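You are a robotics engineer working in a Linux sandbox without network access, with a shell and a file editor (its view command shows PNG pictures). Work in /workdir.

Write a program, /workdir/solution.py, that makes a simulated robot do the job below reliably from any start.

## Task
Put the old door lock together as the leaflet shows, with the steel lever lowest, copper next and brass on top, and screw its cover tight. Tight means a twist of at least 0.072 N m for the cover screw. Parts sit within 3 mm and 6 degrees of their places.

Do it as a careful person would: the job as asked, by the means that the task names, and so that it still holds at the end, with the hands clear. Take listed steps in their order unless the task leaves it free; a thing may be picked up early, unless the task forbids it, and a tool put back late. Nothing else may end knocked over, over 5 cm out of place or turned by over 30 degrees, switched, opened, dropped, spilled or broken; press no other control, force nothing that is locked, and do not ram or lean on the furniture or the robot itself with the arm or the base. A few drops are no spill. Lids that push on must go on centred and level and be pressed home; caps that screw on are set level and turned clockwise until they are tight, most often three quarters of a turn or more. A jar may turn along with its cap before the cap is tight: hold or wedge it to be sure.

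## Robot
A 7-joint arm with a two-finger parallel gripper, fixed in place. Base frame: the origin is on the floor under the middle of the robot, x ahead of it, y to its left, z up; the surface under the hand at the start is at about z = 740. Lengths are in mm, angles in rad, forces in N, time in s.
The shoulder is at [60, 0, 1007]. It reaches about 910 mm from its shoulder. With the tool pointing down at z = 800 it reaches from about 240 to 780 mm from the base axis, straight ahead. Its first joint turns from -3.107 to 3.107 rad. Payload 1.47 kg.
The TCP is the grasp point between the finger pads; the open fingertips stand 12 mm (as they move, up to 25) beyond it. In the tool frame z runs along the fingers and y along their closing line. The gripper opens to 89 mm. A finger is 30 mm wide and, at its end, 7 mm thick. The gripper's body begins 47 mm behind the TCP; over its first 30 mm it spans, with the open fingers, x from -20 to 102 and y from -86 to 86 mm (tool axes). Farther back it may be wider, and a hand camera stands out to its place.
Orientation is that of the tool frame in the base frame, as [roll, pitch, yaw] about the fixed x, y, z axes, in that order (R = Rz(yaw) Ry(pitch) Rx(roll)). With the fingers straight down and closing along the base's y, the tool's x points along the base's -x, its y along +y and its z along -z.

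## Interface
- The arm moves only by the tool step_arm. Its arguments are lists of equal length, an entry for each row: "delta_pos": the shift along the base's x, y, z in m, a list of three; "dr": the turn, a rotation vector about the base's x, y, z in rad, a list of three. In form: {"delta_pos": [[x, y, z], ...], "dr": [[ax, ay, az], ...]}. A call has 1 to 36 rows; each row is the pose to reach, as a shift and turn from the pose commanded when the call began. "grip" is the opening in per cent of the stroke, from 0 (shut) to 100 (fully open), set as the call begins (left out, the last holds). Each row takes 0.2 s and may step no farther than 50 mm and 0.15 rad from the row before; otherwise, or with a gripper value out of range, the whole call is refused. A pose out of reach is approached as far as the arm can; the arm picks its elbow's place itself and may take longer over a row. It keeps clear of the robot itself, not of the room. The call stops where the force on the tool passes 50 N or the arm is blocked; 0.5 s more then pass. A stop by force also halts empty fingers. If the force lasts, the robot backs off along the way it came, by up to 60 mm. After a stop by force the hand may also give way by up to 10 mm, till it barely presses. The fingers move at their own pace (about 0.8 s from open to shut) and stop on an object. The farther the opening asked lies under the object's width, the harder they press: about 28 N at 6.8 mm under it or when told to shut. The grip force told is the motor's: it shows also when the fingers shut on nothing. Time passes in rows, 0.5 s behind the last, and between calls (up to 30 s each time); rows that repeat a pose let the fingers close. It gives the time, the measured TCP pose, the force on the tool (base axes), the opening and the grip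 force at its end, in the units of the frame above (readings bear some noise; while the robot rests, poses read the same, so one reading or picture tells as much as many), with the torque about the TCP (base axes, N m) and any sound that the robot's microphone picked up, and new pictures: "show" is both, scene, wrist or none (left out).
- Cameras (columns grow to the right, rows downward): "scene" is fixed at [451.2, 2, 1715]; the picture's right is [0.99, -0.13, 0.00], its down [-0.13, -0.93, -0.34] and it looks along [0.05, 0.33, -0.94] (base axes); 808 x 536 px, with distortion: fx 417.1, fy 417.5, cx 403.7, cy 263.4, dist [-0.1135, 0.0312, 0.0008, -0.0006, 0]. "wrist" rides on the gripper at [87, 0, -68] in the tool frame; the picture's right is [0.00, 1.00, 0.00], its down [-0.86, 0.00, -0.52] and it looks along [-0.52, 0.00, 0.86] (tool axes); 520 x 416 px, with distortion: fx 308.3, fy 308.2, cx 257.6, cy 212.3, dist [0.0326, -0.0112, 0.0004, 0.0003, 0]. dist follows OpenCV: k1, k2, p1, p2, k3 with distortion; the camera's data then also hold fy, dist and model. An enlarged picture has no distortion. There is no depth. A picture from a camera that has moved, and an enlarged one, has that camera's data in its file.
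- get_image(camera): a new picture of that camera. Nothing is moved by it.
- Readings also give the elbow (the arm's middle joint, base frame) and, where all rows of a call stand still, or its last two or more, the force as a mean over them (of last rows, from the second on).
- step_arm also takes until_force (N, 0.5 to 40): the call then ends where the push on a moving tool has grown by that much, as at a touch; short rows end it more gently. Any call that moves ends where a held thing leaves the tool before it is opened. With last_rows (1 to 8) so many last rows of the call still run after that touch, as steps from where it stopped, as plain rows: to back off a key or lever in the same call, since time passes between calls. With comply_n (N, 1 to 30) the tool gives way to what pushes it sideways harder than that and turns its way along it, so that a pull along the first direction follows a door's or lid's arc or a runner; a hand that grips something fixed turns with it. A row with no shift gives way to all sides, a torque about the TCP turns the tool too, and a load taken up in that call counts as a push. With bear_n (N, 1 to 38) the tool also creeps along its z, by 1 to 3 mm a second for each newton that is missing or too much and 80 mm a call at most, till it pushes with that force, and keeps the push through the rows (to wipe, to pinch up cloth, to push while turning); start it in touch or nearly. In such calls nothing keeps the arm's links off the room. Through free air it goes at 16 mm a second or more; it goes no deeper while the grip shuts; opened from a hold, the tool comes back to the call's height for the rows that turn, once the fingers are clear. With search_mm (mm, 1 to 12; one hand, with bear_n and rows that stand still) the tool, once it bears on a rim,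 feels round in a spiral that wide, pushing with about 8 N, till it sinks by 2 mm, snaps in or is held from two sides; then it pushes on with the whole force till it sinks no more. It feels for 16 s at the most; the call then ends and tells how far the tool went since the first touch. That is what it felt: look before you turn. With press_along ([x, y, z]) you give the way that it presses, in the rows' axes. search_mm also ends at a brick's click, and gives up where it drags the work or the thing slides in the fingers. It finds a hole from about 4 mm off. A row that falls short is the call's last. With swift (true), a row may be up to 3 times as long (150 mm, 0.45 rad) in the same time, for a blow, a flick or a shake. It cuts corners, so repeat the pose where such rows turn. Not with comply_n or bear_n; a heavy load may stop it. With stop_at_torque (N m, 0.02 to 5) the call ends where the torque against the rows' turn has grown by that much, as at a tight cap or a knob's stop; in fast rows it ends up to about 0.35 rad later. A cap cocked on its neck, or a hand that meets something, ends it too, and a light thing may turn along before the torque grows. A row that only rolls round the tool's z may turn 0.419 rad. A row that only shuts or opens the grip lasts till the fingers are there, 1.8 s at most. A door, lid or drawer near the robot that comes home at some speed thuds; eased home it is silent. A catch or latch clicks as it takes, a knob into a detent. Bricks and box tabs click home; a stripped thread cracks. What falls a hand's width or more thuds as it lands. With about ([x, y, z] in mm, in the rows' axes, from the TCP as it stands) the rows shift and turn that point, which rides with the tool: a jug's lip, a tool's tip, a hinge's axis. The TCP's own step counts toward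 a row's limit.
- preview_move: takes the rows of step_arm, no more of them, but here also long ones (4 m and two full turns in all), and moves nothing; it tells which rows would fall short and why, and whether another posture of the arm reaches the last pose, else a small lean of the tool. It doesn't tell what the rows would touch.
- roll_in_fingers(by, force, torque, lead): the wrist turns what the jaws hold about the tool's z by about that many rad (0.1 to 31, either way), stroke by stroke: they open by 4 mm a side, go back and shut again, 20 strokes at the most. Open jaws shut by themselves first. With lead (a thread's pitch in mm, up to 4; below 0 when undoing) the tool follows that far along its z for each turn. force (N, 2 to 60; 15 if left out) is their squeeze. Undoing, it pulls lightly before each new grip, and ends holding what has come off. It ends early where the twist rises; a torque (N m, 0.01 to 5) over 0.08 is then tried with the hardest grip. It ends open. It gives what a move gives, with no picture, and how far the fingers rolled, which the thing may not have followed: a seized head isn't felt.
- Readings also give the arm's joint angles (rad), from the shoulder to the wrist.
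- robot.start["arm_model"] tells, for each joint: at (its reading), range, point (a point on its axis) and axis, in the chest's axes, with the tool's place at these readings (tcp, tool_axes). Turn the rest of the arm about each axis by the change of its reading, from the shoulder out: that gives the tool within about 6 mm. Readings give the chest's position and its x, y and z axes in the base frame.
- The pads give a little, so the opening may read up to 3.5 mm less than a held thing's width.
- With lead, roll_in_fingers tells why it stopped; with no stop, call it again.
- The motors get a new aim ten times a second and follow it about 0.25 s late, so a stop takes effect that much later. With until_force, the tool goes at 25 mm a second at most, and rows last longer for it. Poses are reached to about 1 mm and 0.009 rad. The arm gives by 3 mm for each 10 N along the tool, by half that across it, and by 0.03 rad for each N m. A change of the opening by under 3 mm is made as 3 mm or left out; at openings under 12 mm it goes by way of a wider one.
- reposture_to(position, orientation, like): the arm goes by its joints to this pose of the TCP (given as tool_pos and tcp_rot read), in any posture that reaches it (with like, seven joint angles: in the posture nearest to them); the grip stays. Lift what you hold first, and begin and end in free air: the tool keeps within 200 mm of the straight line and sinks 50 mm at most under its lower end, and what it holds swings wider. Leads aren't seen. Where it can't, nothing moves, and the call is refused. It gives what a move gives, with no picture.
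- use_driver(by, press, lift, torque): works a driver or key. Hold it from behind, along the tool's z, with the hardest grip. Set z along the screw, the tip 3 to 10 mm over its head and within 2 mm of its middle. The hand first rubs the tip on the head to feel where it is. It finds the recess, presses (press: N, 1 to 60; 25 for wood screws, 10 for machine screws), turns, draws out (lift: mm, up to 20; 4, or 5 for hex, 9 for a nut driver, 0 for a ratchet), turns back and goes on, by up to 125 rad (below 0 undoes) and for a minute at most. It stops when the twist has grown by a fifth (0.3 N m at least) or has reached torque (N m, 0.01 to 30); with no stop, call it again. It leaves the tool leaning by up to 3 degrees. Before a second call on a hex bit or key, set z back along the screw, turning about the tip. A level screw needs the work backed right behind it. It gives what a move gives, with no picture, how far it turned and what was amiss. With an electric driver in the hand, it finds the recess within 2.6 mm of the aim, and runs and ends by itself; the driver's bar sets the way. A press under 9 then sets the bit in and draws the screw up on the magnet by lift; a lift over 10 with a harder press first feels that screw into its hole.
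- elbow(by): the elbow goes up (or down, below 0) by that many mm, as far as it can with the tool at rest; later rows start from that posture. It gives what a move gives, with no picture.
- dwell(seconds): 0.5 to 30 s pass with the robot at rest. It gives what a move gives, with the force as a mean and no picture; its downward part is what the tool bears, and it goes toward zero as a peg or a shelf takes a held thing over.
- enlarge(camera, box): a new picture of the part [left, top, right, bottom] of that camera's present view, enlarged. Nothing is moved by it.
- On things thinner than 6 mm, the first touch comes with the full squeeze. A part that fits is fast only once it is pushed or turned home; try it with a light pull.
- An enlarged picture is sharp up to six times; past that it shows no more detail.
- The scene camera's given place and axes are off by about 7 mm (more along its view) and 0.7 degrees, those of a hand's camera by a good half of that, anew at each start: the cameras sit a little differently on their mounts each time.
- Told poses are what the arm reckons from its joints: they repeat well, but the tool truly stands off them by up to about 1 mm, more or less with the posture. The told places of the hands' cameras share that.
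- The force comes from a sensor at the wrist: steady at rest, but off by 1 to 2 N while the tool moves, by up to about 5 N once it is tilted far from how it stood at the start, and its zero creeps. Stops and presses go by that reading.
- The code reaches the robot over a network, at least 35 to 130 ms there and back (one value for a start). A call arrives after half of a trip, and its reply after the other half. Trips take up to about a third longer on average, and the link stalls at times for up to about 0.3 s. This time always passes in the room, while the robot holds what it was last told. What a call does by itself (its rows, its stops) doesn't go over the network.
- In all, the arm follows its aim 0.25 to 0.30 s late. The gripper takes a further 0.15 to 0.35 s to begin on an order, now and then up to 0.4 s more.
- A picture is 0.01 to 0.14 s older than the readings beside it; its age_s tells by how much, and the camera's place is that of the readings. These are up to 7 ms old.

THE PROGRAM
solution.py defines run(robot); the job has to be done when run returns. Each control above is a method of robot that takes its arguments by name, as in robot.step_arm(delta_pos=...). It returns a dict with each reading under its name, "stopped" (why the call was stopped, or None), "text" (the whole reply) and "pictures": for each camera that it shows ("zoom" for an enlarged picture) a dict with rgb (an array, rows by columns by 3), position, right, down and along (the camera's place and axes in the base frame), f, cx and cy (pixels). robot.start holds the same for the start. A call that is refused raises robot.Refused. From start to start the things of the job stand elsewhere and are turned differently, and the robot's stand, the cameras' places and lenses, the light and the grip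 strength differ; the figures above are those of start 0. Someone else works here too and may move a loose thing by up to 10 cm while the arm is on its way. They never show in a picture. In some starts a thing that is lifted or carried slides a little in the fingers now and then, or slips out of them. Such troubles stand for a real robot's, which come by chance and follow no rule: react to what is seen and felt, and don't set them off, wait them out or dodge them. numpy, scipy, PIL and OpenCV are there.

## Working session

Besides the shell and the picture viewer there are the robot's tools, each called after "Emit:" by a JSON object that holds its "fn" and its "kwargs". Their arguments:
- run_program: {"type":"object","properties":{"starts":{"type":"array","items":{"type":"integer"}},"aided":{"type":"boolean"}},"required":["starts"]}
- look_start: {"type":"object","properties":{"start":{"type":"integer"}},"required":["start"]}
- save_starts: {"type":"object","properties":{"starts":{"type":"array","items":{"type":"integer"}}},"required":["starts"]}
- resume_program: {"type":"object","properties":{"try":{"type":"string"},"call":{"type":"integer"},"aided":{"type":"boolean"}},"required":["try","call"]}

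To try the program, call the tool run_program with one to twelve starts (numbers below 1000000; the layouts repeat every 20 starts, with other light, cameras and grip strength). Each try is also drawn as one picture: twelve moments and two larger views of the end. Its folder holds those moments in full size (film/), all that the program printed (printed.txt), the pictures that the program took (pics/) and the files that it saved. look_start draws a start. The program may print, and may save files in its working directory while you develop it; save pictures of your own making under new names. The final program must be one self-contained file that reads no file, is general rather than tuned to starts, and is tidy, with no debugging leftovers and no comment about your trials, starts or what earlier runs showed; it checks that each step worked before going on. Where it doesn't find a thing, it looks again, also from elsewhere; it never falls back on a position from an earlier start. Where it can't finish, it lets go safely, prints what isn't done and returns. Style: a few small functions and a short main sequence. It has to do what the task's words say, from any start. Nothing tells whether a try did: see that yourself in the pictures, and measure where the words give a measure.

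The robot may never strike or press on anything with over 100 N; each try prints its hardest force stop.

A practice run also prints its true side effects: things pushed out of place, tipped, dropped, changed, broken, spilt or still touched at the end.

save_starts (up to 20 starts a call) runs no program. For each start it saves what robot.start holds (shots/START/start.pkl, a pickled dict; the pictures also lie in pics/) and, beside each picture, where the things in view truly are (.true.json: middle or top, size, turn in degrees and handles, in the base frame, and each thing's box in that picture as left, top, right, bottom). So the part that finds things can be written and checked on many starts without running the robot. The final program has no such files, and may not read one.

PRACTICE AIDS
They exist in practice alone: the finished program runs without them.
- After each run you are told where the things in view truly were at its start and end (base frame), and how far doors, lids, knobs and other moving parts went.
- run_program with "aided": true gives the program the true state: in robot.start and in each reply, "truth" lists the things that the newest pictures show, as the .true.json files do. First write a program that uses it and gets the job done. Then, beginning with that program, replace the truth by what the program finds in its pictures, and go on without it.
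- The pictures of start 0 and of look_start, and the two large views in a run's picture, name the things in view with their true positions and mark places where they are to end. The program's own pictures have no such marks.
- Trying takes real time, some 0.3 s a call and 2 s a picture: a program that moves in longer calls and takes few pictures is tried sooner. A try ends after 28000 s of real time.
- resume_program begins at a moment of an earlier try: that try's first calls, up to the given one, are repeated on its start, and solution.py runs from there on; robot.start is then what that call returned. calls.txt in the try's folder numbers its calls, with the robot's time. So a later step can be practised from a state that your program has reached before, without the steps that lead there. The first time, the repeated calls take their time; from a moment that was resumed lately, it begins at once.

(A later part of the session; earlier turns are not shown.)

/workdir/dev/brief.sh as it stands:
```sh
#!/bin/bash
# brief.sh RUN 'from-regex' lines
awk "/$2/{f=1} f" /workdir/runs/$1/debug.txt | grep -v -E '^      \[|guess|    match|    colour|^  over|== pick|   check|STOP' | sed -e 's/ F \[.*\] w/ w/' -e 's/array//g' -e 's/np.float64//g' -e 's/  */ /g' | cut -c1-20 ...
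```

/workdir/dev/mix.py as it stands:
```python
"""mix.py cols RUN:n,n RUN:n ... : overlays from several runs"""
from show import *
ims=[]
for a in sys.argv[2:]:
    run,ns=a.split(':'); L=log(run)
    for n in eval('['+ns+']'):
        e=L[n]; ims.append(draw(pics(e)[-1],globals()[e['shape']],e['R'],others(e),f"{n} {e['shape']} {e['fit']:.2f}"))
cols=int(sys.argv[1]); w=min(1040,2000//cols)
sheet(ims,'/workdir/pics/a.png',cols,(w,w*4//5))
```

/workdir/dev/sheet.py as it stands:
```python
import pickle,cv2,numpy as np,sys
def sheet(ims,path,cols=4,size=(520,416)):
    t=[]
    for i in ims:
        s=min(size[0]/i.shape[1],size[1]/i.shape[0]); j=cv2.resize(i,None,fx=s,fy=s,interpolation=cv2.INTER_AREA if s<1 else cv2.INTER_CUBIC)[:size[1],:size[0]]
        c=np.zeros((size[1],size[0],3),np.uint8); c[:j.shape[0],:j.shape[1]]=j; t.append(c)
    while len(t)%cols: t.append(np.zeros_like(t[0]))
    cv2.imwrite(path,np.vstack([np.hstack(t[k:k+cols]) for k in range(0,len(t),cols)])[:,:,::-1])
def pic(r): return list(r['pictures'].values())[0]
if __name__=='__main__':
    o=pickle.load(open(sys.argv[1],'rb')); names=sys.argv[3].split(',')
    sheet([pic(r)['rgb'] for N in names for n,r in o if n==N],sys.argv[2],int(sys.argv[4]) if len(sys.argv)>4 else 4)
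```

```bash
cd /workdir; for s in 40 44 46 49; do echo "#### $s"; dev/brief.sh 026_start$s 'DROP screw' 48; done
```

```text
#### 40
DROP screw share 0.49 at [59. 23. 55.]
Mishap with the screw: released
 unwind [0.627, 0.349, 0.072, 1.85, -0.038, 0.922, 0.065]
 -> [0.705, -0.328, 0.098, 2.101, -0.005, 0.951, 0.082]
 changes [60. 23.] [[128, 14]]
 inspected screw 0.44 (([530. , 295.6, 749.8]), 'up', ([-0., -0., -1.]), 103, 'log', 234) [([530.0, 297.0, 750.0], 62.0, 'tilt', 180, [740.0, 760.0])]
 plan pinch 5 tip [-7. 0. 3.] pitch 27 slant 0 roll 120 play 5 clash [2, 6, 41] up [-0. -0. -1.]
 lowered 12.04 [5.98 0.39] t 357.5 w 9.9
Mishap with the screw: something was in the way of the fingers
 unwind [0.152, 0.681, 0.325, 1.548, 0.211, 1.213, -2.253]
 -> [0.717, -0.328, 0.086, 2.101, -0.003, 0.949, 0.082]
 changes [129. 14.] [[128, 14], [-88, -158], [-16, -146], [-28, 30]]
 inspected screw 0.48 (([529.9, 295.8, 749.8]), 'up', ([ 0., 0., -1.]), -20, 'log', 368) [([530.0, 297.0, 750.0], 62.0, 'tilt', 180, [740.0, 760.0])]
 plan pinch 8.6 tip [-0. 0. 22.] pitch 0 slant 0 roll 131 play 9 clash [3, 4, 18] up [ 0. 0. -1.]
 lowered 25.99 [0.1 0.09] t 498.1 w 17.6
Mishap with the screw: something was in the way of the fingers
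Not done: too many mishaps with the screw
 plan WORK 4 tip [ 0. 0. 48.] pitch 0 slant 0 roll 113 play 9 clash [0, 0, 0] up [ 0. -0.01 1. ]
 lowered -0.09 [-0.12 0.33] t 514.1 w 12.8
 shut 3.8
 held [ 0.18 -0.04 0.03] [-0.03 0.07 -0.23] t 518.2 w 3.8
== put key 518.2
DROP key share 0.63 at [ 85. -12. 67.]
 SOUND heard: thud
Mishap with the key: released
 unwind [0.454, 0.239, 0.192, 1.936, -0.054, 0.972, -1.682]
 -> [0.719, -0.33, 0.084, 2.103, -0.005, 0.949, 0.084]
 changes [ 86. -12.] [[236, -30], [124, 14]]
 found key None [([585.0, 179.0, 753.0], -50.0, 'tilt', 87, [737.0, 768.0])]
Mishap with the key: it was not found
 unwind [1.077, 0.185, -0.305, 2.199, 0.056, 0.347, 0.042]
 -> [0.723, -0.326, 0.082, 2.1, -0.007, 0.953, 0.086]
 changes [ 86. -12.] [[236, -30], [124, 14]]
 found key None [([585.0, 179.0, 753.0], -50.0, 'tilt', 87, [737.0, 768.0])]
Mishap with the key: it was not found
Not done: too many mishaps with the key
The lock is put together; its screw held 0.00 N m.
#### 44
DROP screw share 0.80 at [-7. 13. 54.]
Mishap with the screw: released
 unwind [-0.45, 0.298, 0.431, 1.955, -0.155, 0.922, -0.646]
 -> [-0.058, -0.387, -0.007, 2.154, 0.0, 0.955, -0.003]
 changes [-7. 13.] [[-8, 6], [-184, -114], [-108, 2]]
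 inspected screw 0.5 (([580.3, -28.1, 782.2]), 'up', ([-0.86, 0.5 , 0.11]), -137, 'log', 223) [([581.0, -29.0, 784.0], 46.0, 'tilt', 81, [776.0, 792.0])]
 plan pinch 5 tip [ 0. 7. -1.] pitch 36 slant 30 roll -21 play 9 clash [2, 7, 58] up [-0.86 0.5 0.11]
 lowered 8.37 [ 4.6 -0.41] t 337.5 w 14.0
Mishap with the screw: something was in the way of the fingers
 unwind [0.195, 0.332, 0.033, 2.121, -1.124, 0.902, 1.449]
 -> [-0.059, -0.387, -0.007, 2.152, 0.0, 0.955, -0.009]
 changes [-6. 11.] [[-8, 6], [332, -134], [-276, -130], [-320, -134]]
 inspected screw 0.52 (([580.3, -27.7, 782.2]), 'up', ([-0.86, 0.5 , 0.11]), -137, 'log', 321) [([581.0, -29.0, 784.0], 46.0, 'tilt', 81, [776.0, 792.0])]
 plan pinch 5 tip [ 0. 7. -1.] pitch -36 slant -30 roll 159 play 5 clash [1, 6, 56] up [-0.86 0.5 0.11]
 lowered 7.15 [-4.39 -0.01] t 430.2 w 9.9
Mishap with the screw: something was in the way of the fingers
Not done: too many mishaps with the screw
 plan WORK 4 tip [ 0. 0. 48.] pitch 0 slant 0 roll 113 play 9 clash [0, 0, 0] up [0. 0. 1.]
 lowered 0.33 [-0.32 0.28] t 447.2 w 14.7
 shut 3.9
 held [ 0.15 -0.17 0.01] [ 0.06 0.21 -0.35] t 451.1 w 3.9
== put key 451.1
DROP key share 0.70 at [ 85. -11. 68.]
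Mishap with the key: released
 unwind [-0.293, 0.206, 0.063, 1.969, -0.019, 0.967, -1.796]
 -> [-0.056, -0.386, -0.01, 2.149, 0.002, 0.958, -0.007]
 changes [ 85. -11.] [[268, -22], [-4, 2], [84, -14]]
 inspected key 0.46 (([ 546.4, -316.1, 754.1]), 'up', ([ 1. , -0. , 0.03]), -95, 'log', 441) [([547.0, -317.0, 753.0], -95.0, 'tilt', 87, [737.0, 768.0])]
 plan pinch 4 tip [-1. 0. 46.] pitch 36 slant 0 roll -67 play 9 clash [0, 0, 0] up [ 1. -0. 0.03]
 lowered -1.40 [-1.09 0.47] t 637.2 w 12.4
 shut 3.9
 held [-0.31 0.65 -0.14] [-0.05 0.15 0.2 ] t 641.3 w 3.9
== lay key at [260. -40.] 20 tilt 89 fall 0 lean 36 roll -42 rest [ 1. -0. 0.03]
 lowered 0.16 [-0.07 0.5 ] t 653.0 w 3.9
 changes [260. -40.] [[260, -42], [-8, 2]]
 inspected key 0.24 (([ 526.2, -291.5, 742. ]), 'up', ([ 0.99, 0.05, -0.11]), -35, 'log', 563) [([531.0, -295.0, 753.0], -70.0, 'tilt', 87, [737.0, 768.0])]
 found key None [([531.0, -295.0, 753.0], -70.0, 'tilt', 87, [737.0, 768.0])]
Mishap with the key: it was not found
 unwind [-0.367, 0.138, 0.276, 2.26, -0.091, 0.326, 0.063]
 -> [-0.077, -0.384, 0.007, 2.15, 0.01, 0.958, -0.012]
 changes [260. -40.] [[260, -42], [236, -138], [336, -138], [-8, 2]]
 inspected key 0.29 (([ 528.5, -292. , 753. ]), 'up', ([-0.99, -0.09, -0.09]), 157, 'log', 688) [([531.0, -295.0, 753.0], -70.0, 'tilt', 87, [737.0, 768.0])]
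 found key None [([531.0, -295.0, 753.0], -70.0, 'tilt', 87, [737.0, 768.0])]
Mishap with the key: it was not found
Not done: too many mishaps with the key
The lock is put together; its screw held 0.00 N m.
#### 46
DROP screw share 0.16 at [136. 36. 55.]
Mishap with the screw: released
 unwind [0.649, 0.45, -0.099, 1.702, 0.045, 0.993, 0.82]
 -> [0.752, -0.325, 0.061, 2.098, -0.019, 0.949, 0.096]
 changes [136. 36.] [[160, -10], [68, -138], [-76, -166], [252, 58]]
 inspected screw 0.42 (([534. , 261.2, 743.9]), 'up', ([-0.99, -0. , 0.11]), -84, 'log', 335) [([535.0, 261.0, 743.0], -1.0, 'tilt', 81, [736.0, 751.0])]
 plan pinch 8.6 tip [-10. 0. 12.] pitch 63 slant 0 roll 72 play 9 clash [0, 1, 7] up [-0.99 -0. 0.11]
 lowered -0.63 [-0.77 0.19] t 415.2 w 18.1
 shut 8.7
 held [-0.68 0.34 0.92] [ 0.3 -3.19 -0.51] t 419.1 w 8.7
== put screw 419.1
 held [-0.95 0.46 -0.28] [-0. -0.3 -0.19] t 425.1 w 8.7
 lowered 7.65 [-1.96 0.63] t 434.4 w 8.7
 plan WORK 8.6 tip [ 0. 0. 13.] pitch 0 slant 0 roll -58 play 9 clash [0, 0, 13] up [ 0. -0.01 1. ]
 lowered -0.55 [-0.07 0.63] t 457.9 w 17.7
 shut 9.1
 held [-0.08 -0.05 0.02] [-0.03 -0.38 -0. ] t 461.8 w 9.1
== put screw 461.8
 held [-0.28 1.23 -0.02] [-0.07 -0. -0.01] t 468.5 w 9.1
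 lowered 11.25 [0.02 0.43] t 477.3 w 9.1
 plan WORK 4 tip [ 0. 0. 48.] pitch 0 slant 0 roll 113 play 9 clash [0, 0, 0] up [ 0. -0.01 1. ]
 lowered -0.64 [0.73 0.05] t 497.4 w 13.7
 shut 4.0
 held [0.17 0.91 0.07] [0.62 0.33 0.55] t 501.5 w 4.0
== put key 501.5
DROP key share 0.52 at [113. -1. 67.]
Mishap with the key: released
 unwind [0.843, 0.291, -0.278, 1.868, 0.091, 0.995, -1.829]
 -> [0.752, -0.323, 0.061, 2.096, -0.019, 0.949, 0.096]
 changes [113. -1.] [[128, -34], [12, -46], [-320, -114]]
 inspected key 0.46 (([490.5, 255.9, 746.5]), 'up', ([-0.02, -1. , 0.04]), 166, 'log', 526) [([490.0, 256.0, 743.0], 165.0, 'tilt', 90, [739.0, 747.0])]
 plan pinch 28 tip [ 0. -5. 46.] pitch -27 slant -1 roll -129 play 9 clash [0, 0, 1] up [-0.02 -1. 0.04]
 lowered -1.53 [ 0.66 -0.29] t 687.2 w 37.6
 shut 0.0
Mishap with the key: the fingers did not shut on it
 unwind [0.99, 0.234, -0.552, 2.379, 1.175, 0.49, 1.264]
 -> [0.724, -0.326, 0.086, 2.098, -0.007, 0.949, 0.091]
 changes [131. -43.] [[132, -42], [68, -138], [44, -186], [-56, -154]]
 inspected key 0.46 (([494.8, 261.2, 747.4]), 'up', ([-0.01, -1. , -0.01]), 163, 'log', 675) [([494.0, 261.0, 743.0], 162.0, 'tilt', 90, [739.0, 747.0])]
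 plan pinch 28 tip [ 0. -6. 44.] pitch -36 slant -1 roll -133 play 9 clash [0, 0, 0] up [-0.01 -1. -0.01]
 lowered -1.33 [0.47 0.78] t 877.4 w 37.2
 shut 0.0
Mishap with the key: the fingers did not shut on it
Not done: too many mishaps with the key
The lock is put together; its screw held 0.00 N m.
#### 49
DROP screw share 0.32 at [96. 28. 55.]
Mishap with the screw: released
 unwind [0.541, 0.384, 0.098, 1.812, -0.051, 0.929, 0.471]
 -> [0.696, -0.333, 0.108, 2.11, 0.0, 0.949, 0.082]
 changes [96. 28.] [[120, 34]]
 inspected screw 0.49 (([536.9, 318.2, 738.7]), 'up', ([-0.98, -0.17, 0.1 ]), -178, 'log', 289) [([540.0, 319.0, 743.0], 123.0, 'tilt', 81, [736.0, 750.0])]
 plan pinch 8.6 tip [ 4. 0. 18.] pitch 0 slant -10 roll 31 play 9 clash [8, 11, 108] up [-0.98 -0.17 0.1 ]
Mishap with the screw: the arm fell short
 unwind [0.52, 0.574, 0.002, 1.696, 0.171, 0.974, -0.674]
 -> [0.702, -0.337, 0.101, 2.117, 0.005, 0.939, 0.075]
 plan pinch 8.6 tip [ 4. 0. 18.] pitch 0 slant -10 roll 31 play 9 clash [8, 11, 108] up [-0.98 -0.17 0.1 ]
Mishap with the screw: the arm fell short
Not done: too many mishaps with the screw
 plan WORK 4 tip [ 0. 0. 48.] pitch 0 slant 0 roll 113 play 9 clash [0, 0, 0] up [ 0. -0. 1.]
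 lowered -0.48 [-0.36 0.19] t 367.2 w 13.2
 shut 3.9
 held [-0.02 -0.63 -0.04] [-0.15 0.29 -0.1 ] t 371.0 w 3.9
== put key 371.0
DROP key share 0.29 at [167. 18. 69.]
Mishap with the key: released
 unwind [0.384, 0.396, 0.136, 1.714, -0.061, 1.044, -1.819]
 -> [0.703, -0.335, 0.101, 2.112, 0.0, 0.946, 0.077]
 changes [167. 18.] [[228, -26], [48, -190], [128, 34], [-64, -158]]
 inspected key 0.41 (([586.4, 188.9, 742.6]), 'up', ([ 0.01, 1. , -0.05]), -103, 'log', 441) [([589.0, 191.0, 743.0], -101.0, 'tilt', 90, [739.0, 747.0])]
 plan pinch 28 tip [ 0. 11. 46.] pitch 63 slant 0 roll -33 play 9 clash [0, 0, 0] up [ 0.01 1. -0.05]
 lowered -0.75 [-0.44 0.32] t 589.2 w 37.2
 shut 27.6
 held [-0.38 -0.28 0.94] [ 5.68 0.95 -1.14] t 593.2 w 27.6
== lay key at [220. -40.] -120 tilt 21 fall 0 lean -51 roll -84 rest [ 0.01 -1. -0.05]
 lowered 1.27 [-0.63 -0.24] t 611.0 w 27.6
 unwind [-0.478, 1.077, 1.634, 2.028, -1.1, 1.412, -0.838]
 -> [0.726, -0.337, 0.084, 2.114, -0.01, 0.944, 0.086]
 changes [220. -40.] [[224, -38], [72, -38]]
 inspected key 0.44 (([565. , 192.8, 751.4]), 'up', ([ 1. , -0. , 0.03]), 100, 'log', 569) [([567.0, 193.0, 753.0], 101.0, 'tilt', 87, [737.0, 768.0])]
 plan pinch 4 tip [ 4. 0. 48.] pitch 63 slant 0 roll 85 play 9 clash [0, 0, 0] up [ 1. -0. 0.03]
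 lowered -1.22 [-1.17 0.14] t 772.9 w 12.9
 shut 3.9
 held [-0.17 0.37 -0.01] [-0.24 0.01 0.27] t 776.7 w 3.9
== put key 776.7
 held [-0.6 0.65 0.02] [ 0.06 -0.56 -0.25] t 786.0 w 3.9
 lowered 22.29 [-10.03 -0.25] t 794.5 w 3.9
 plan WORK 4 tip [ 0. 0. 48.] pitch 0 slant 0 roll 113 play 9 clash [0, 0, 0] up [ 0. -0. 1.]
 lowered 0.45 [ 0.22 -0.4 ] t 825.6 w 12.9
 shut 3.9
 held [ 0.41 -0.46 0.03] [-0.35 0.42 -0.57] t 829.5 w 3.9
== put key 829.5
 held [ 1.46 -0.54 0.2 ] [-0.31 1.04 -0.15] t 833.5 w 3.9
 lowered 23.05 [-1.76 0.53] t 842.3 w 3.9
```

```bash
cd /workdir/dev; grep -n "match key\|  over\|inspected key" ../runs/026_start40/debug.txt | sed -n 1,200p | awk '/match key/{f=1} f' | head -8; grep -n "KEY fit" ../runs/026_start40/debug.txt | sed -n 8,14p | cut -c1-120;  python mix.py 3 026_start44:441,563,688 026_start46:526,675 026_start49:441
```

```text
613:    match key 0.22 [583. 179. 765.] [ 0.57 -0.65  0.5 ]
614:  over [124  14] 250
617:    match key 0.02 [535. 309. 744.] [ 0.76 -0.65 -0.03]
618:  over [-210  130] 220
620:  over [-210  -70] 220
622:  over [   0 -140] 220
624:  over [240 -90] 220
629:    match key 0.18 [503.   4. 744.] [-0.69  0.72 -0.05]
586:      [384] KEY fit 0.10 at [220.  40.  16.] moved [-0.17 -0.37 -0.7 ] [-0.2   0.01  0.32] 0.3s
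587:      [385] KEY fit 0.11 at [  4. -42.  33.] moved [-0.05 -0.25 -0.28] [-0.28 -0.07  0.5 ] 0.2s
596:      [386] KEY fit 0.12 at [248. -30. -12.] moved [-4.26  0.16  0.02] [-0.62  0.03  0.36] 0.4s
597:      [387] KEY fit 0.15 at [255. -31. -11.] moved [ 2.73 -0.54  0.99] [ 0.65 -0.06  0.18] 0.4s
598:      [388] KEY fit 0.17 at [251. -30. -11.] moved [-2.09 -3.04  0.48] [-9.13  1.16  2.12] 0.4s
599:      [389] KEY fit 0.09 at [252. -30. -10.] moved [-1.72 -3.18  2.  ] [-7.96  0.44  1.87] 0.4s
600:      [390] KEY fit 0.05 at [255. -27. -11.] moved [ 1.53 -0.39  0.66] [-0.36  0.14 -0.8 ] 0.3s
```

View /workdir/pics/a.png

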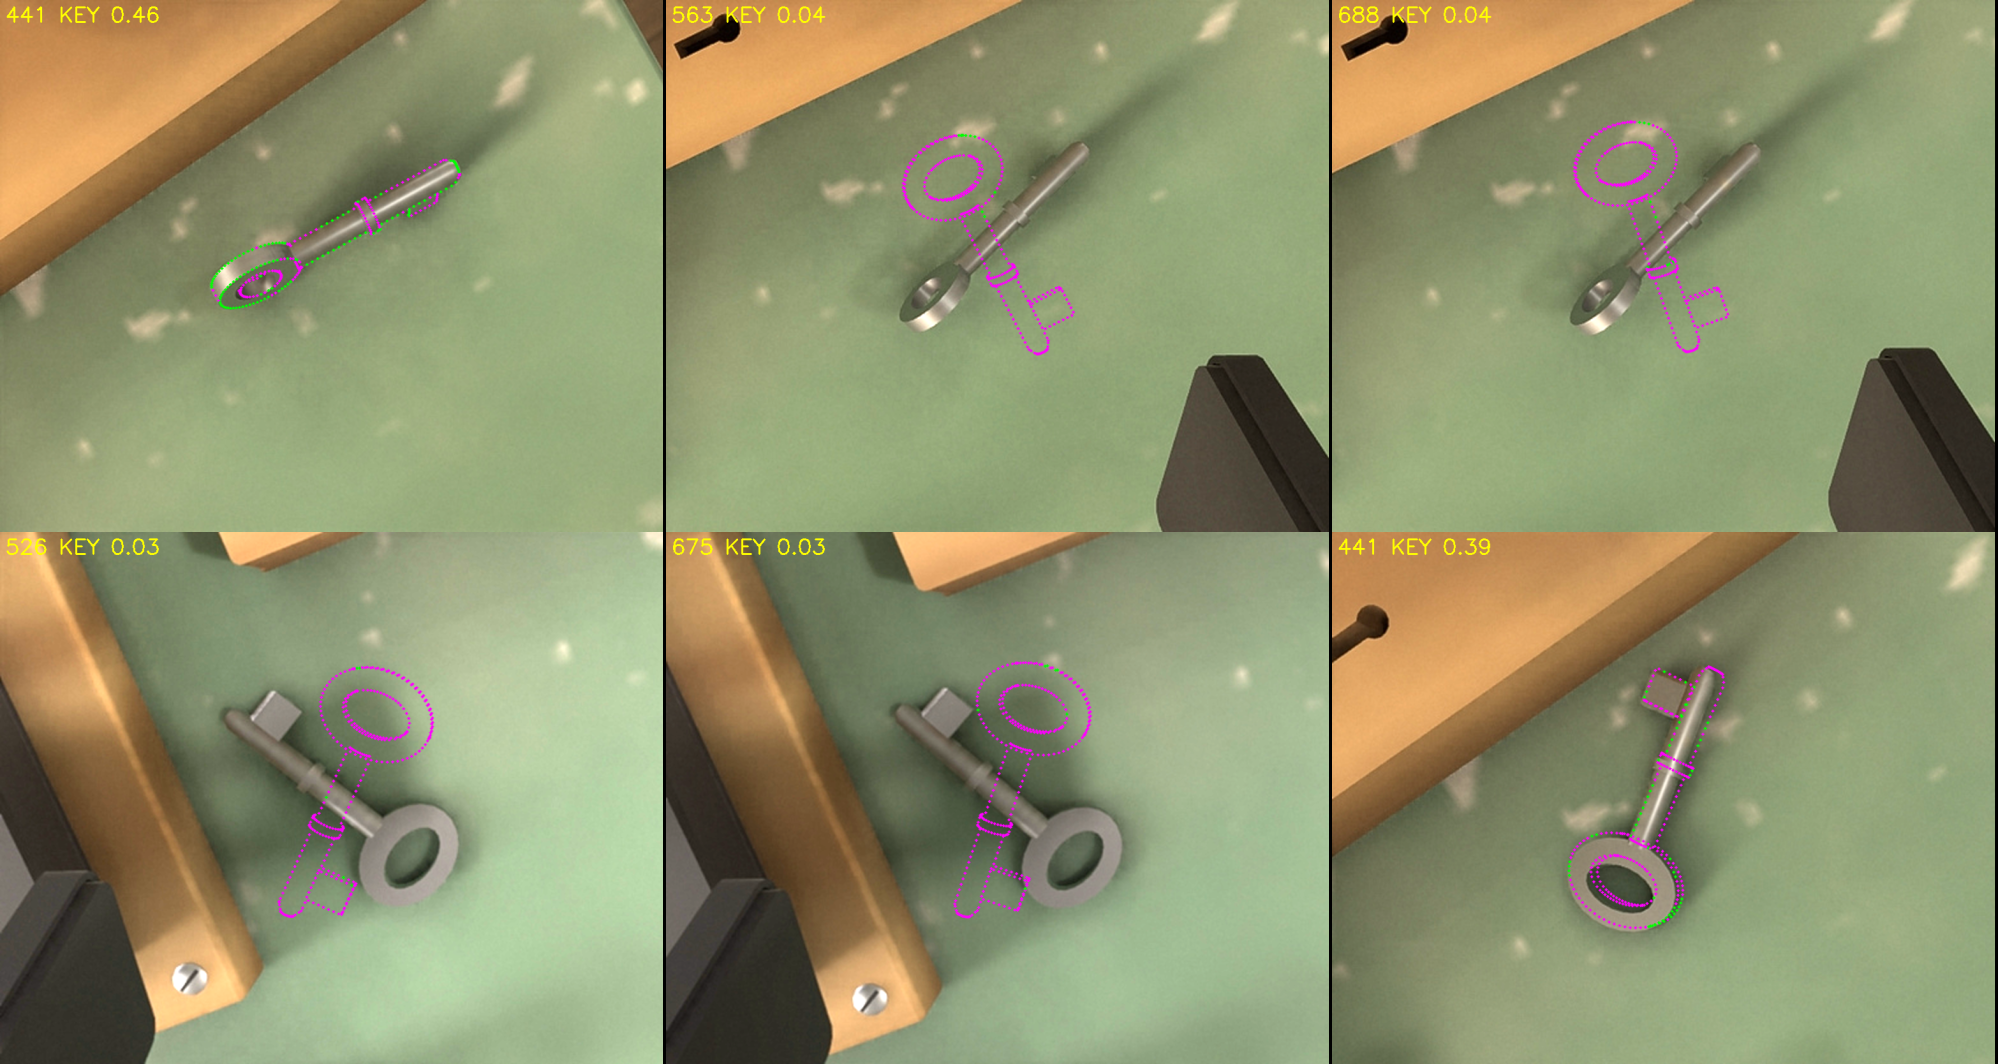

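```bash
cd /workdir/dev; grep -B9 -A1 "\[526\]" ../runs/026_start46/debug.txt | cut -c1-160; grep -B8 -A1 "\[563\]" ../runs/026_start44/debug.txt | cut -c1-160; grep "match key" ../runs/026_start44/debug.txt | sed -n 1,30p;  python show.py 026_start46 "521,522,523" 4
```

```text
      [518] KEY fit 0.37 at [131. -43. -14.] moved [ 0.53 -0.26 -2.32] [-3.95 -3.39  1.  ] 0.1s
      [519] KEY fit 0.41 at [132. -43. -12.] moved [ 1.11  0.34 -1.2 ] [ 0.24  1.66 -1.09] 0.1s
      [520] KEY fit 0.42 at [132. -43. -11.] moved [ 0.6  -0.14  0.32] [ 1.35 -0.46  1.79] 0.1s
      [521] KEY fit 0.46 at [131. -43. -15.] moved [ 0. -0. -0.] [-0.69  0.21  0.04] 0.1s
    match key 0.46 [490. 256. 746.] [-0.24 -0.97  0.04]
      [522] KEY fit 0.03 at [131. -43. -17.] moved [ 0.09  0.38 -0.  ] [-0.02  2.05  0.1 ] 0.7s
      [523] KEY fit 0.03 at [131. -43. -17.] moved [ 0.38  0.39 -0.03] [-0.01 -1.08  0.05] 0.7s
      [524] KEY fit 0.02 at [132. -43. -12.] moved [0.61 0.01 0.01] [ 3.38  0.   -0.72] 0.7s
      [525] KEY fit 0.02 at [131. -44.  -8.] moved [-0.2  -0.5   0.01] [-6.16 -0.   -0.19] 0.7s
      [526] KEY fit 0.03 at [131. -43. -17.] moved [-0.01  0.01 -0.03] [-0.   -0.14  0.01] 0.1s
    match key 0.02 [491. 256. 744.] [ 1.   -0.02 -0.05]
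      [556] KEY fit 0.16 at [257. -46. -13.] moved [-0.    0.11 -0.49] [-2.51  0.67 -0.97] 0.2s
      [557] KEY fit 0.16 at [256. -43. -13.] moved [ 0.65 -0.46 -0.51] [-0.51 -0.31 -2.47] 0.1s
      [558] KEY fit 0.18 at [257. -44. -20.] moved [-0.01 -0.12 -0.1 ] [ 0.27 -0.16 -0.29] 0.1s
    match key 0.24 [ 526. -292.  742.] [ 0.46 -0.88 -0.11]
      [559] KEY fit 0.04 at [259. -44. -17.] moved [1.38 0.25 0.01] [ 0.02 -2.99 -0.14] 0.9s
      [560] KEY fit 0.04 at [259. -44. -17.] moved [1.31 0.28 0.02] [ 0.02  2.85 -0.14] 1.0s
      [561] KEY fit 0.02 at [258. -46. -12.] moved [ 0.26 -1.57  0.  ] [-3.25 -0.    0.69] 0.7s
      [562] KEY fit 0.02 at [257. -45.  -8.] moved [-0.29 -0.28  0.  ] [-0.02 -0.   -0.  ] 1.0s
      [563] KEY fit 0.04 at [259. -44. -17.] moved [ 0.07 -0.01  0.02] [-0.   -0.09  0.  ] 0.1s
    match key 0.03 [ 526. -293.  744.] [ 1.    0.05 -0.05]
    match key 0.28 [ 546. -316.  755.] [0.08 1.   0.03]
    match key 0.43 [ 546. -316.  754.] [0.08 1.   0.04]
    match key 0.43 [ 546. -316.  754.] [0.08 1.   0.04]
    match key 0.43 [ 546. -316.  754.] [0.08 1.   0.04]
    match key 0.43 [ 546. -316.  754.] [0.08 1.   0.04]
    match key 0.46 [ 546. -316.  754.] [0.08 1.   0.03]
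    match key 0.0 [572. -30. 744.] [ 0.   -1.   -0.05]
    match key 0.0 [ 555. -113.  744.] [ 0.   -1.   -0.05]
    match key 0.32 [ 528. -292.  775.] [ 0.24 -0.76  0.61]
    match key 0.16 [ 527. -290.  753.] [ 0.38 -0.92  0.01]
    match key 0.22 [ 526. -290.  746.] [ 0.44 -0.9   0.02]
    match key 0.22 [ 526. -290.  746.] [ 0.44 -0.9   0.03]
    match key 0.24 [ 526. -292.  742.] [ 0.46 -0.88 -0.11]
    match key 0.03 [ 526. -293.  744.] [ 1.    0.05 -0.05]
    match key 0.0 [572. -26. 744.] [ 0.   -1.   -0.05]
    match key 0.04 [708. 177. 744.] [-0.58 -0.81 -0.05]
    match key 0.05 [676. 149. 744.] [ 0.77  0.63 -0.05]
    match key 0.04 [646. 230. 744.] [-0.58 -0.81 -0.05]
    match key 0.09 [ 715. -212.  744.] [-0.84 -0.54 -0.05]
    match key 0.31 [ 529. -292.  772.] [ 0.18 -0.65  0.74]
    match key 0.2 [ 528. -290.  753.] [ 0.33 -0.94  0.03]
    match key 0.21 [ 529. -293.  754.] [ 0.36 -0.91 -0.22]
    match key 0.27 [ 529. -292.  754.] [ 0.34 -0.94 -0.06]
    match key 0.29 [ 528. -292.  753.] [ 0.33 -0.94 -0.09]
    match key 0.03 [ 530. -292.  744.] [ 1.   -0.09 -0.05]
    match key 0.01 [ 434. -270.  744.] [-0.02 -1.   -0.05]
    match key 0.03 [ 431. -373.  746.] [-0.02 -1.   -0.04]
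    match key 0.0 [572. -26. 744.] [ 0.   -1.   -0.05]
    match key 0.07 [672. 149. 744.] [ 0.73  0.68 -0.05]
    match key 0.04 [710. 175. 744.] [-0.66 -0.75 -0.05]
```

View /workdir/pics/a.png

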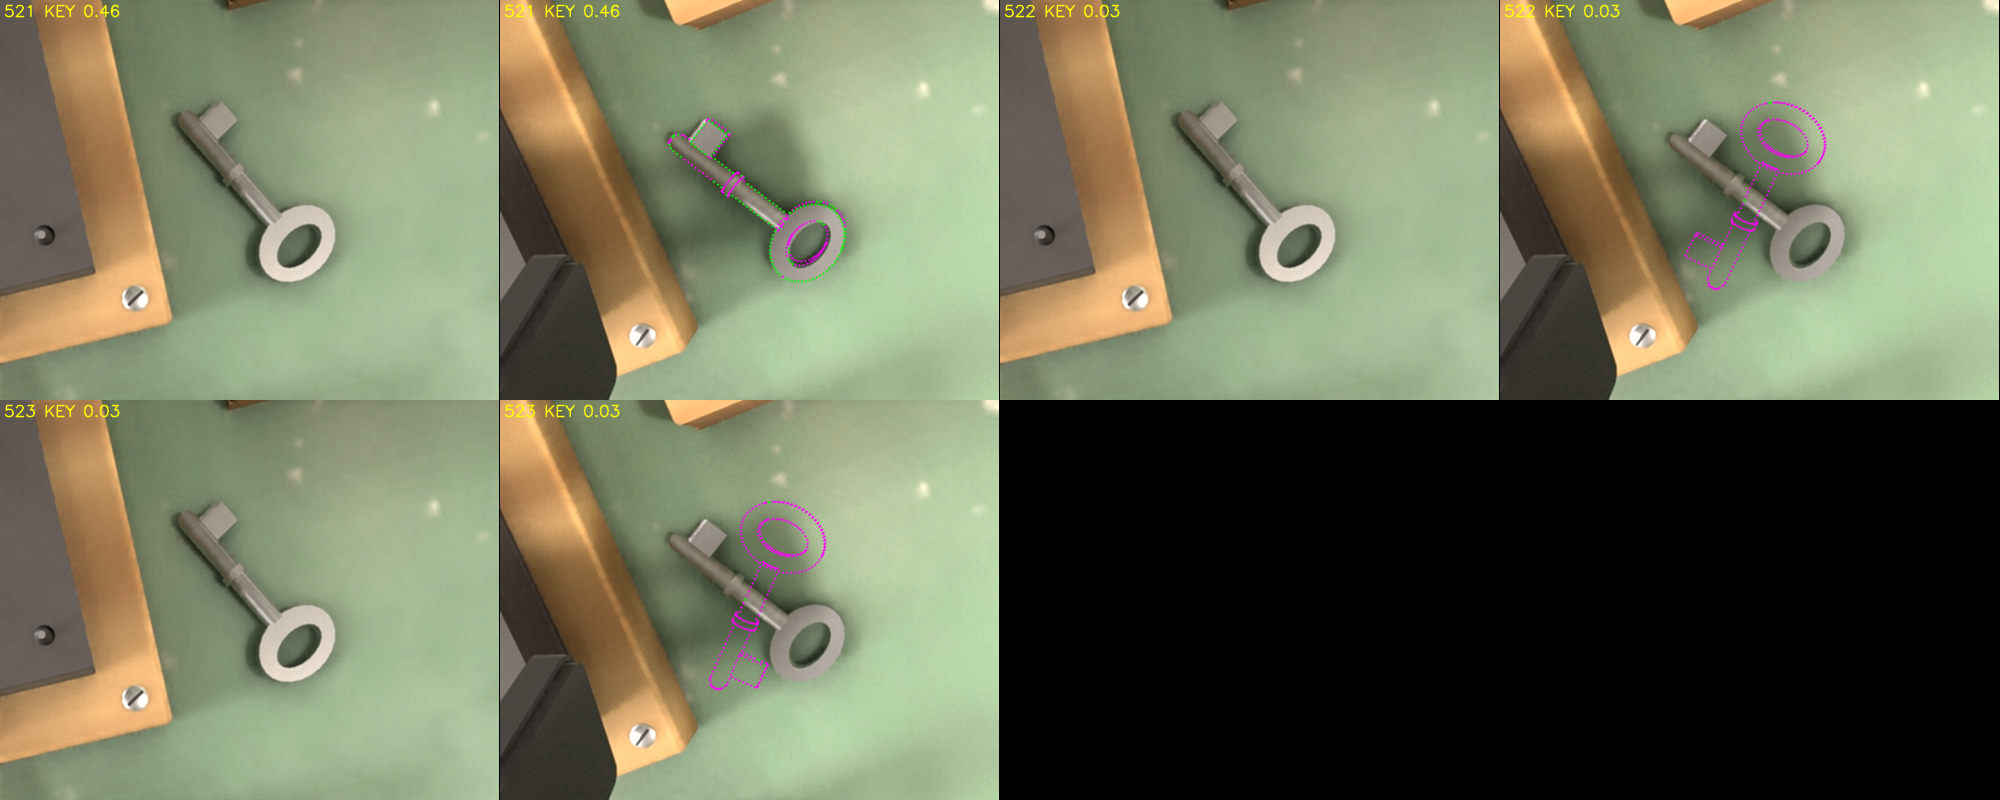

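```bash
cd /workdir; awk '/== put key 829/{f=1} f' runs/026_start49/debug.txt | grep -v "^    match\|guess" | sed -e 's/ M \[.*\] w/ w/' | cut -c1-190 | head -70; grep -B12 -A3 "fell short" runs/026_start49/debug.txt | head -30 | cut -c1-170; grep -n "fingers()" src/*.py
```

```text
== put key 829.5
      [592] KEY fit 0.58 at [  2. -43.  59.] moved [-1.46 -0.53 -0.22] [0.31 1.04 0.15] 0.1s
      [593] KEY fit 0.63 at [  3. -43.  57.] moved [ 0.64 -0.02 -2.14] [ 0.02 -1.34  0.11] 0.3s
      [594] KEY fit 0.62 at [  3. -43.  57.] moved [ 0.02  0.   -0.03] [-0.02 -0.02 -0.07] 0.2s
      [595] KEY fit 0.62 at [  3. -43.  58.] moved [ 0.32 -0.01 -1.25] [-0.   -0.17 -0.12] 0.4s
      [596] KEY fit 0.62 at [  3. -43.  58.] moved [ 0.02 -0.   -0.03] [ 0.02 -0.03  0.12] 0.2s
   held [ 1.46 -0.54  0.2 ] [-0.31  1.04 -0.15] t 833.5 F [0.3, -0.3, -0.4] w 3.9
      [597] COVER fit 0.63 at [ 0.  0. 24.] moved [ 0.42  0.14 -0.12] [-0.02 -0.08 -0.14] 0.3s
   lowered 23.05 [-1.76  0.53] t 842.3 F [0.2, -0.6, 0.1] w 3.9
   STOP stopped in row 10: it sank and bears again, or is held from two sides; the commanded pose is now the measured one t 848.4 F [0.2, -0.5, 0.5] w 3.9
      [598] KEY fit 0.61 at [  5. -42.  59.] moved [-0.11  0.29 -0.05] [-0.45  0.11  0.  ] 0.1s
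      [599] KEY fit 0.63 at [  5. -42.  57.] moved [ 0.58 -0.02 -1.65] [ 0.01 -1.49  0.25] 0.3s
      [600] KEY fit 0.63 at [  5. -42.  57.] moved [ 0.02 -0.05 -0.04] [ 0.13 -0.03  0.04] 0.2s
      [601] KEY fit 0.63 at [  5. -42.  57.] moved [ 0.52 -0.01 -1.55] [-0.   -1.27  0.22] 0.3s
      [602] KEY fit 0.63 at [  5. -42.  57.] moved [ 0.03 -0.05 -0.06] [ 0.14 -0.18  0.1 ] 0.1s
   held [0.11 0.29 0.04] [ 0.45  0.11 -0.02] t 850.0 F [0.3, -0.7, -0.4] w 3.9
      [603] COVER fit 0.65 at [ 1. -0. 24.] moved [ 1.1  -0.01 -0.2 ] [-0.   -0.04  0.05] 0.2s
   lowered 22.79 [-0.4   0.56] t 858.6 F [0.3, -0.4, 0.2] w 3.9
   STOP stopped in row 10: it sank and bears again, or is held from two sides; the commanded pose is now the measured one t 864.3 F [0.6, -0.8, 0.4] w 3.9
      [604] KEY fit 0.57 at [  6. -42.  59.] moved [ 0.15 -0.3  -0.05] [ 0.33 -0.16  0.12] 0.1s
      [605] KEY fit 0.58 at [  6. -42.  58.] moved [ 0.61  0.01 -1.5 ] [ 0.01 -1.19  0.18] 0.2s
      [606] KEY fit 0.58 at [  6. -42.  58.] moved [ 0.02 -0.   -0.07] [ 0.   -0.11 -0.09] 0.1s
      [607] KEY fit 0.57 at [  6. -42.  59.] moved [ 0.43  0.04 -0.58] [-0.15  0.05 -0.13] 0.2s
      [608] KEY fit 0.58 at [  6. -42.  59.] moved [-0.15 -0.06 -0.13] [ 0.18 -0.44  0.14] 0.1s
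   held [-0.15 -0.3   0.06] [-0.34 -0.16 -0.11] t 865.9 F [0.2, -0.6, -0.5] w 3.9
      [609] COVER fit 0.64 at [ 1. -0. 24.] moved [ 0.94 -0.39 -0.22] [-0.02 -0.05  0.12] 0.2s
   lowered 4.15 [0.03 0.73] t 877.5 F [-2.3, 1.3, -0.1] w 3.9
Mishap with the key: it does not go in
== put key 898.0
      [610] KEY fit 0.63 at [219.  39.  42.] moved [-1.01  0.16 -0.28] [-0.05  0.29 -0.1 ] 0.1s
      [611] KEY fit 0.65 at [220.  38.  40.] moved [ 0.97 -0.1  -1.46] [ 0.19  0.53 -0.06] 0.3s
      [612] KEY fit 0.65 at [220.  39.  40.] moved [ 0.01  0.08 -0.01] [-0.26  0.02 -0.06] 0.1s
      [613] KEY fit 0.64 at [219.  38.  41.] moved [ 0.65 -0.09 -1.05] [ 0.2   0.15 -0.17] 0.3s
      [614] KEY fit 0.65 at [219.  39.  41.] moved [ 0.03  0.08 -0.03] [-0.27  0.05  0.01] 0.1s
   held [1.01 0.15 0.26] [0.05 0.29 0.1 ] t 901.4 F [0.2, -0.5, 0.0] w 3.9
      [615] RACK fit 0.84 at [236.  38.  -9.] moved [1.48 0.09 0.33] [-0.   -0.02  0.06] 0.1s
   lowered 2.48 [0.23 0.53] t 913.4 F [-1.4, 1.2, 0.4] w 3.9
   unwind [0.745, 0.602, -0.389, 1.59, 0.218, 0.991, -2.061]
       -> [0.724, -0.337, 0.082, 2.115, -0.005, 0.942, 0.084]
== pick key 922.8
   plan WORK 4 tip [ 0.  0. 48.] pitch 0 slant 0 roll 113 play 9 clash [0, 0, 0] up [ 0. -0.  1.]
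      [616] KEY fit 0.62 at [220.  38.  16.] moved [-1.19  0.44 -0.03] [-0.   -0.02 -0.06] 0.2s
      [617] KEY fit 0.65 at [220.  38.  16.] moved [ 0.09 -0.16 -0.02] [ 0.   -0.01  0.  ] 0.1s
   lowered -0.70 [-0.18 -0.1 ] t 937.3 F [0.4, -0.9, 0.0] w 12.9
   shut 3.9
      [618] KEY fit 0.66 at [220.  37.  55.] moved [ 0.33 -0.65 -0.07] [ 0.23 -0.63  0.33] 0.1s
      [619] KEY fit 0.68 at [220.  37.  55.] moved [-0.02 -0.02 -0.06] [ 0.1  -1.08  0.13] 0.2s
      [620] KEY fit 0.67 at [220.  37.  55.] moved [-0.    0.    0.02] [-0.02 -0.   -0.07] 0.1s
      [621] KEY fit 0.70 at [220.  37.  55.] moved [ 0.16  0.14 -0.32] [-0.42 -0.67  0.41] 0.2s
      [622] KEY fit 0.73 at [220.  37.  55.] moved [-0.02 -0.02  0.02] [ 0.13 -0.21  0.08] 0.1s
   held [-0.32 -0.65  0.08] [-0.23 -0.63 -0.33] t 941.3 F [0.3, -0.5, -0.1] w 3.9
== put key 941.3
      [623] KEY fit 0.59 at [  4. -41.  60.] moved [0.51 0.06 0.04] [-0.04 -0.56 -0.09] 0.1s
      [624] KEY fit 0.61 at [  4. -42.  60.] moved [-0.49 -0.    0.57] [ 0.01 -0.95 -0.19] 0.3s
      [625] KEY fit 0.61 at [  3. -42.  60.] moved [-0.04 -0.    0.01] [ 0.01 -0.11 -0.03] 0.1s
      [626] KEY fit 0.62 at [  4. -41.  60.] moved [-0.07  0.22 -0.15] [-0.67 -0.64  0.58] 0.2s
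      [627] KEY fit 0.63 at [  4. -41.  60.] moved [-0.01 -0.03  0.01] [ 0.18 -0.12  0.11] 0.1s
   held [-0.51  0.05 -0.05] [ 0.04 -0.56  0.09] t 945.3 F [0.1, -0.2, -0.1] w 3.9
      [628] COVER fit 0.64 at [ 0.  0. 24.] moved [0.45 0.11 0.01] [-0.01 -0.02  0.09] 0.2s
   lowered -0.41 [-0.52 -0.34] t 957.7 F [0.4, -0.5, 0.4] w 3.9
   check
      [629] KEY fit 0.79 at [  4. -42.  34.] moved [-0.23 -0.43  0.18] [-0.26  0.35  0.85] 0.2s
The lock is put together; its screw held 0.00 N m.
      [284] SCREW fit 0.49 at [122.  36. -17.] moved [0.42 0.24 0.11] [ 0.13  0.16 -0.  ] 0.1s
      [285] SCREW fit 0.48 at [121.  35. -20.] moved [ 0.08 -0.    0.14] [-0.14  0.01 -0.  ] 0.1s
    match screw 0.49 [537. 318. 739.] [-0.47 -0.88  0.1 ]
      [286] SCREW fit 0.16 at [121.  36. -17.] moved [ 0.41  0.17 -0.  ] [ 9.93  0.   -1.14] 0.2s
      [287] SCREW fit 0.12 at [121.  35. -11.] moved [ 0.46 -0.76 -0.  ] [  0.     0.   -42.57] 0.2s
      [288] SCREW fit 0.18 at [120.  36. -11.] moved [-0.37  0.2  -0.  ] [ 0.    0.   17.63] 0.2s
      [289] SCREW fit 0.17 at [120.  36. -11.] moved [ 0.04  0.01 -0.  ] [0. 0. 0.] 0.0s
    match screw 0.18 [537. 319. 748.] [ 0.  0. -1.]
  inspected screw 0.49 (array([536.9, 318.2, 738.7]), 'up', array([-0.98, -0.17,  0.1 ]), -178, 'log', 289) [([540.0, 319.0, 743.0], 123.0, 'tilt', 81, [736.0, 750.0])]
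== pick screw 304.0
   plan pinch 8.6 tip [ 4.  0. 18.] pitch 0 slant -10 roll 31 play 9 clash [8, 11, 108] up [-0.98 -0.17  0.1 ]
      [290] SCREW fit 0.55 at [122.  34. -20.] moved [ 1.03 -1.75  0.03] [-1.22 -0.21  0.12] 0.1s
Mishap with the screw: the arm fell short
   unwind [0.52, 0.574, 0.002, 1.696, 0.171, 0.974, -0.674]
       -> [0.702, -0.337, 0.101, 2.117, 0.005, 0.939, 0.075]
== pick screw 335.4
   plan pinch 8.6 tip [ 4.  0. 18.] pitch 0 slant -10 roll 31 play 9 clash [8, 11, 108] up [-0.98 -0.17  0.1 ]
      [291] SCREW fit 0.58 at [122.  34. -20.] moved [ 1.29 -1.57  0.02] [-0.83 -0.14  0.08] 0.1s
Mishap with the screw: the arm fell short
Not done: too many mishaps with the screw
== pick key 353.4
   plan WORK 4 tip [ 0.  0. 48.] pitch 0 slant 0 roll 113 play 9 clash [0, 0, 0] up [ 0. -0.  1.]
src/d_job.py:219:        return locate(pictures, thing.shape, T, sigma, self.others(thing) + self.hand.fingers(), **options)
src/d_job.py:400:            self.news.append((view, view.news(earlier, self.others(thing) + self.hand.fingers())))
```

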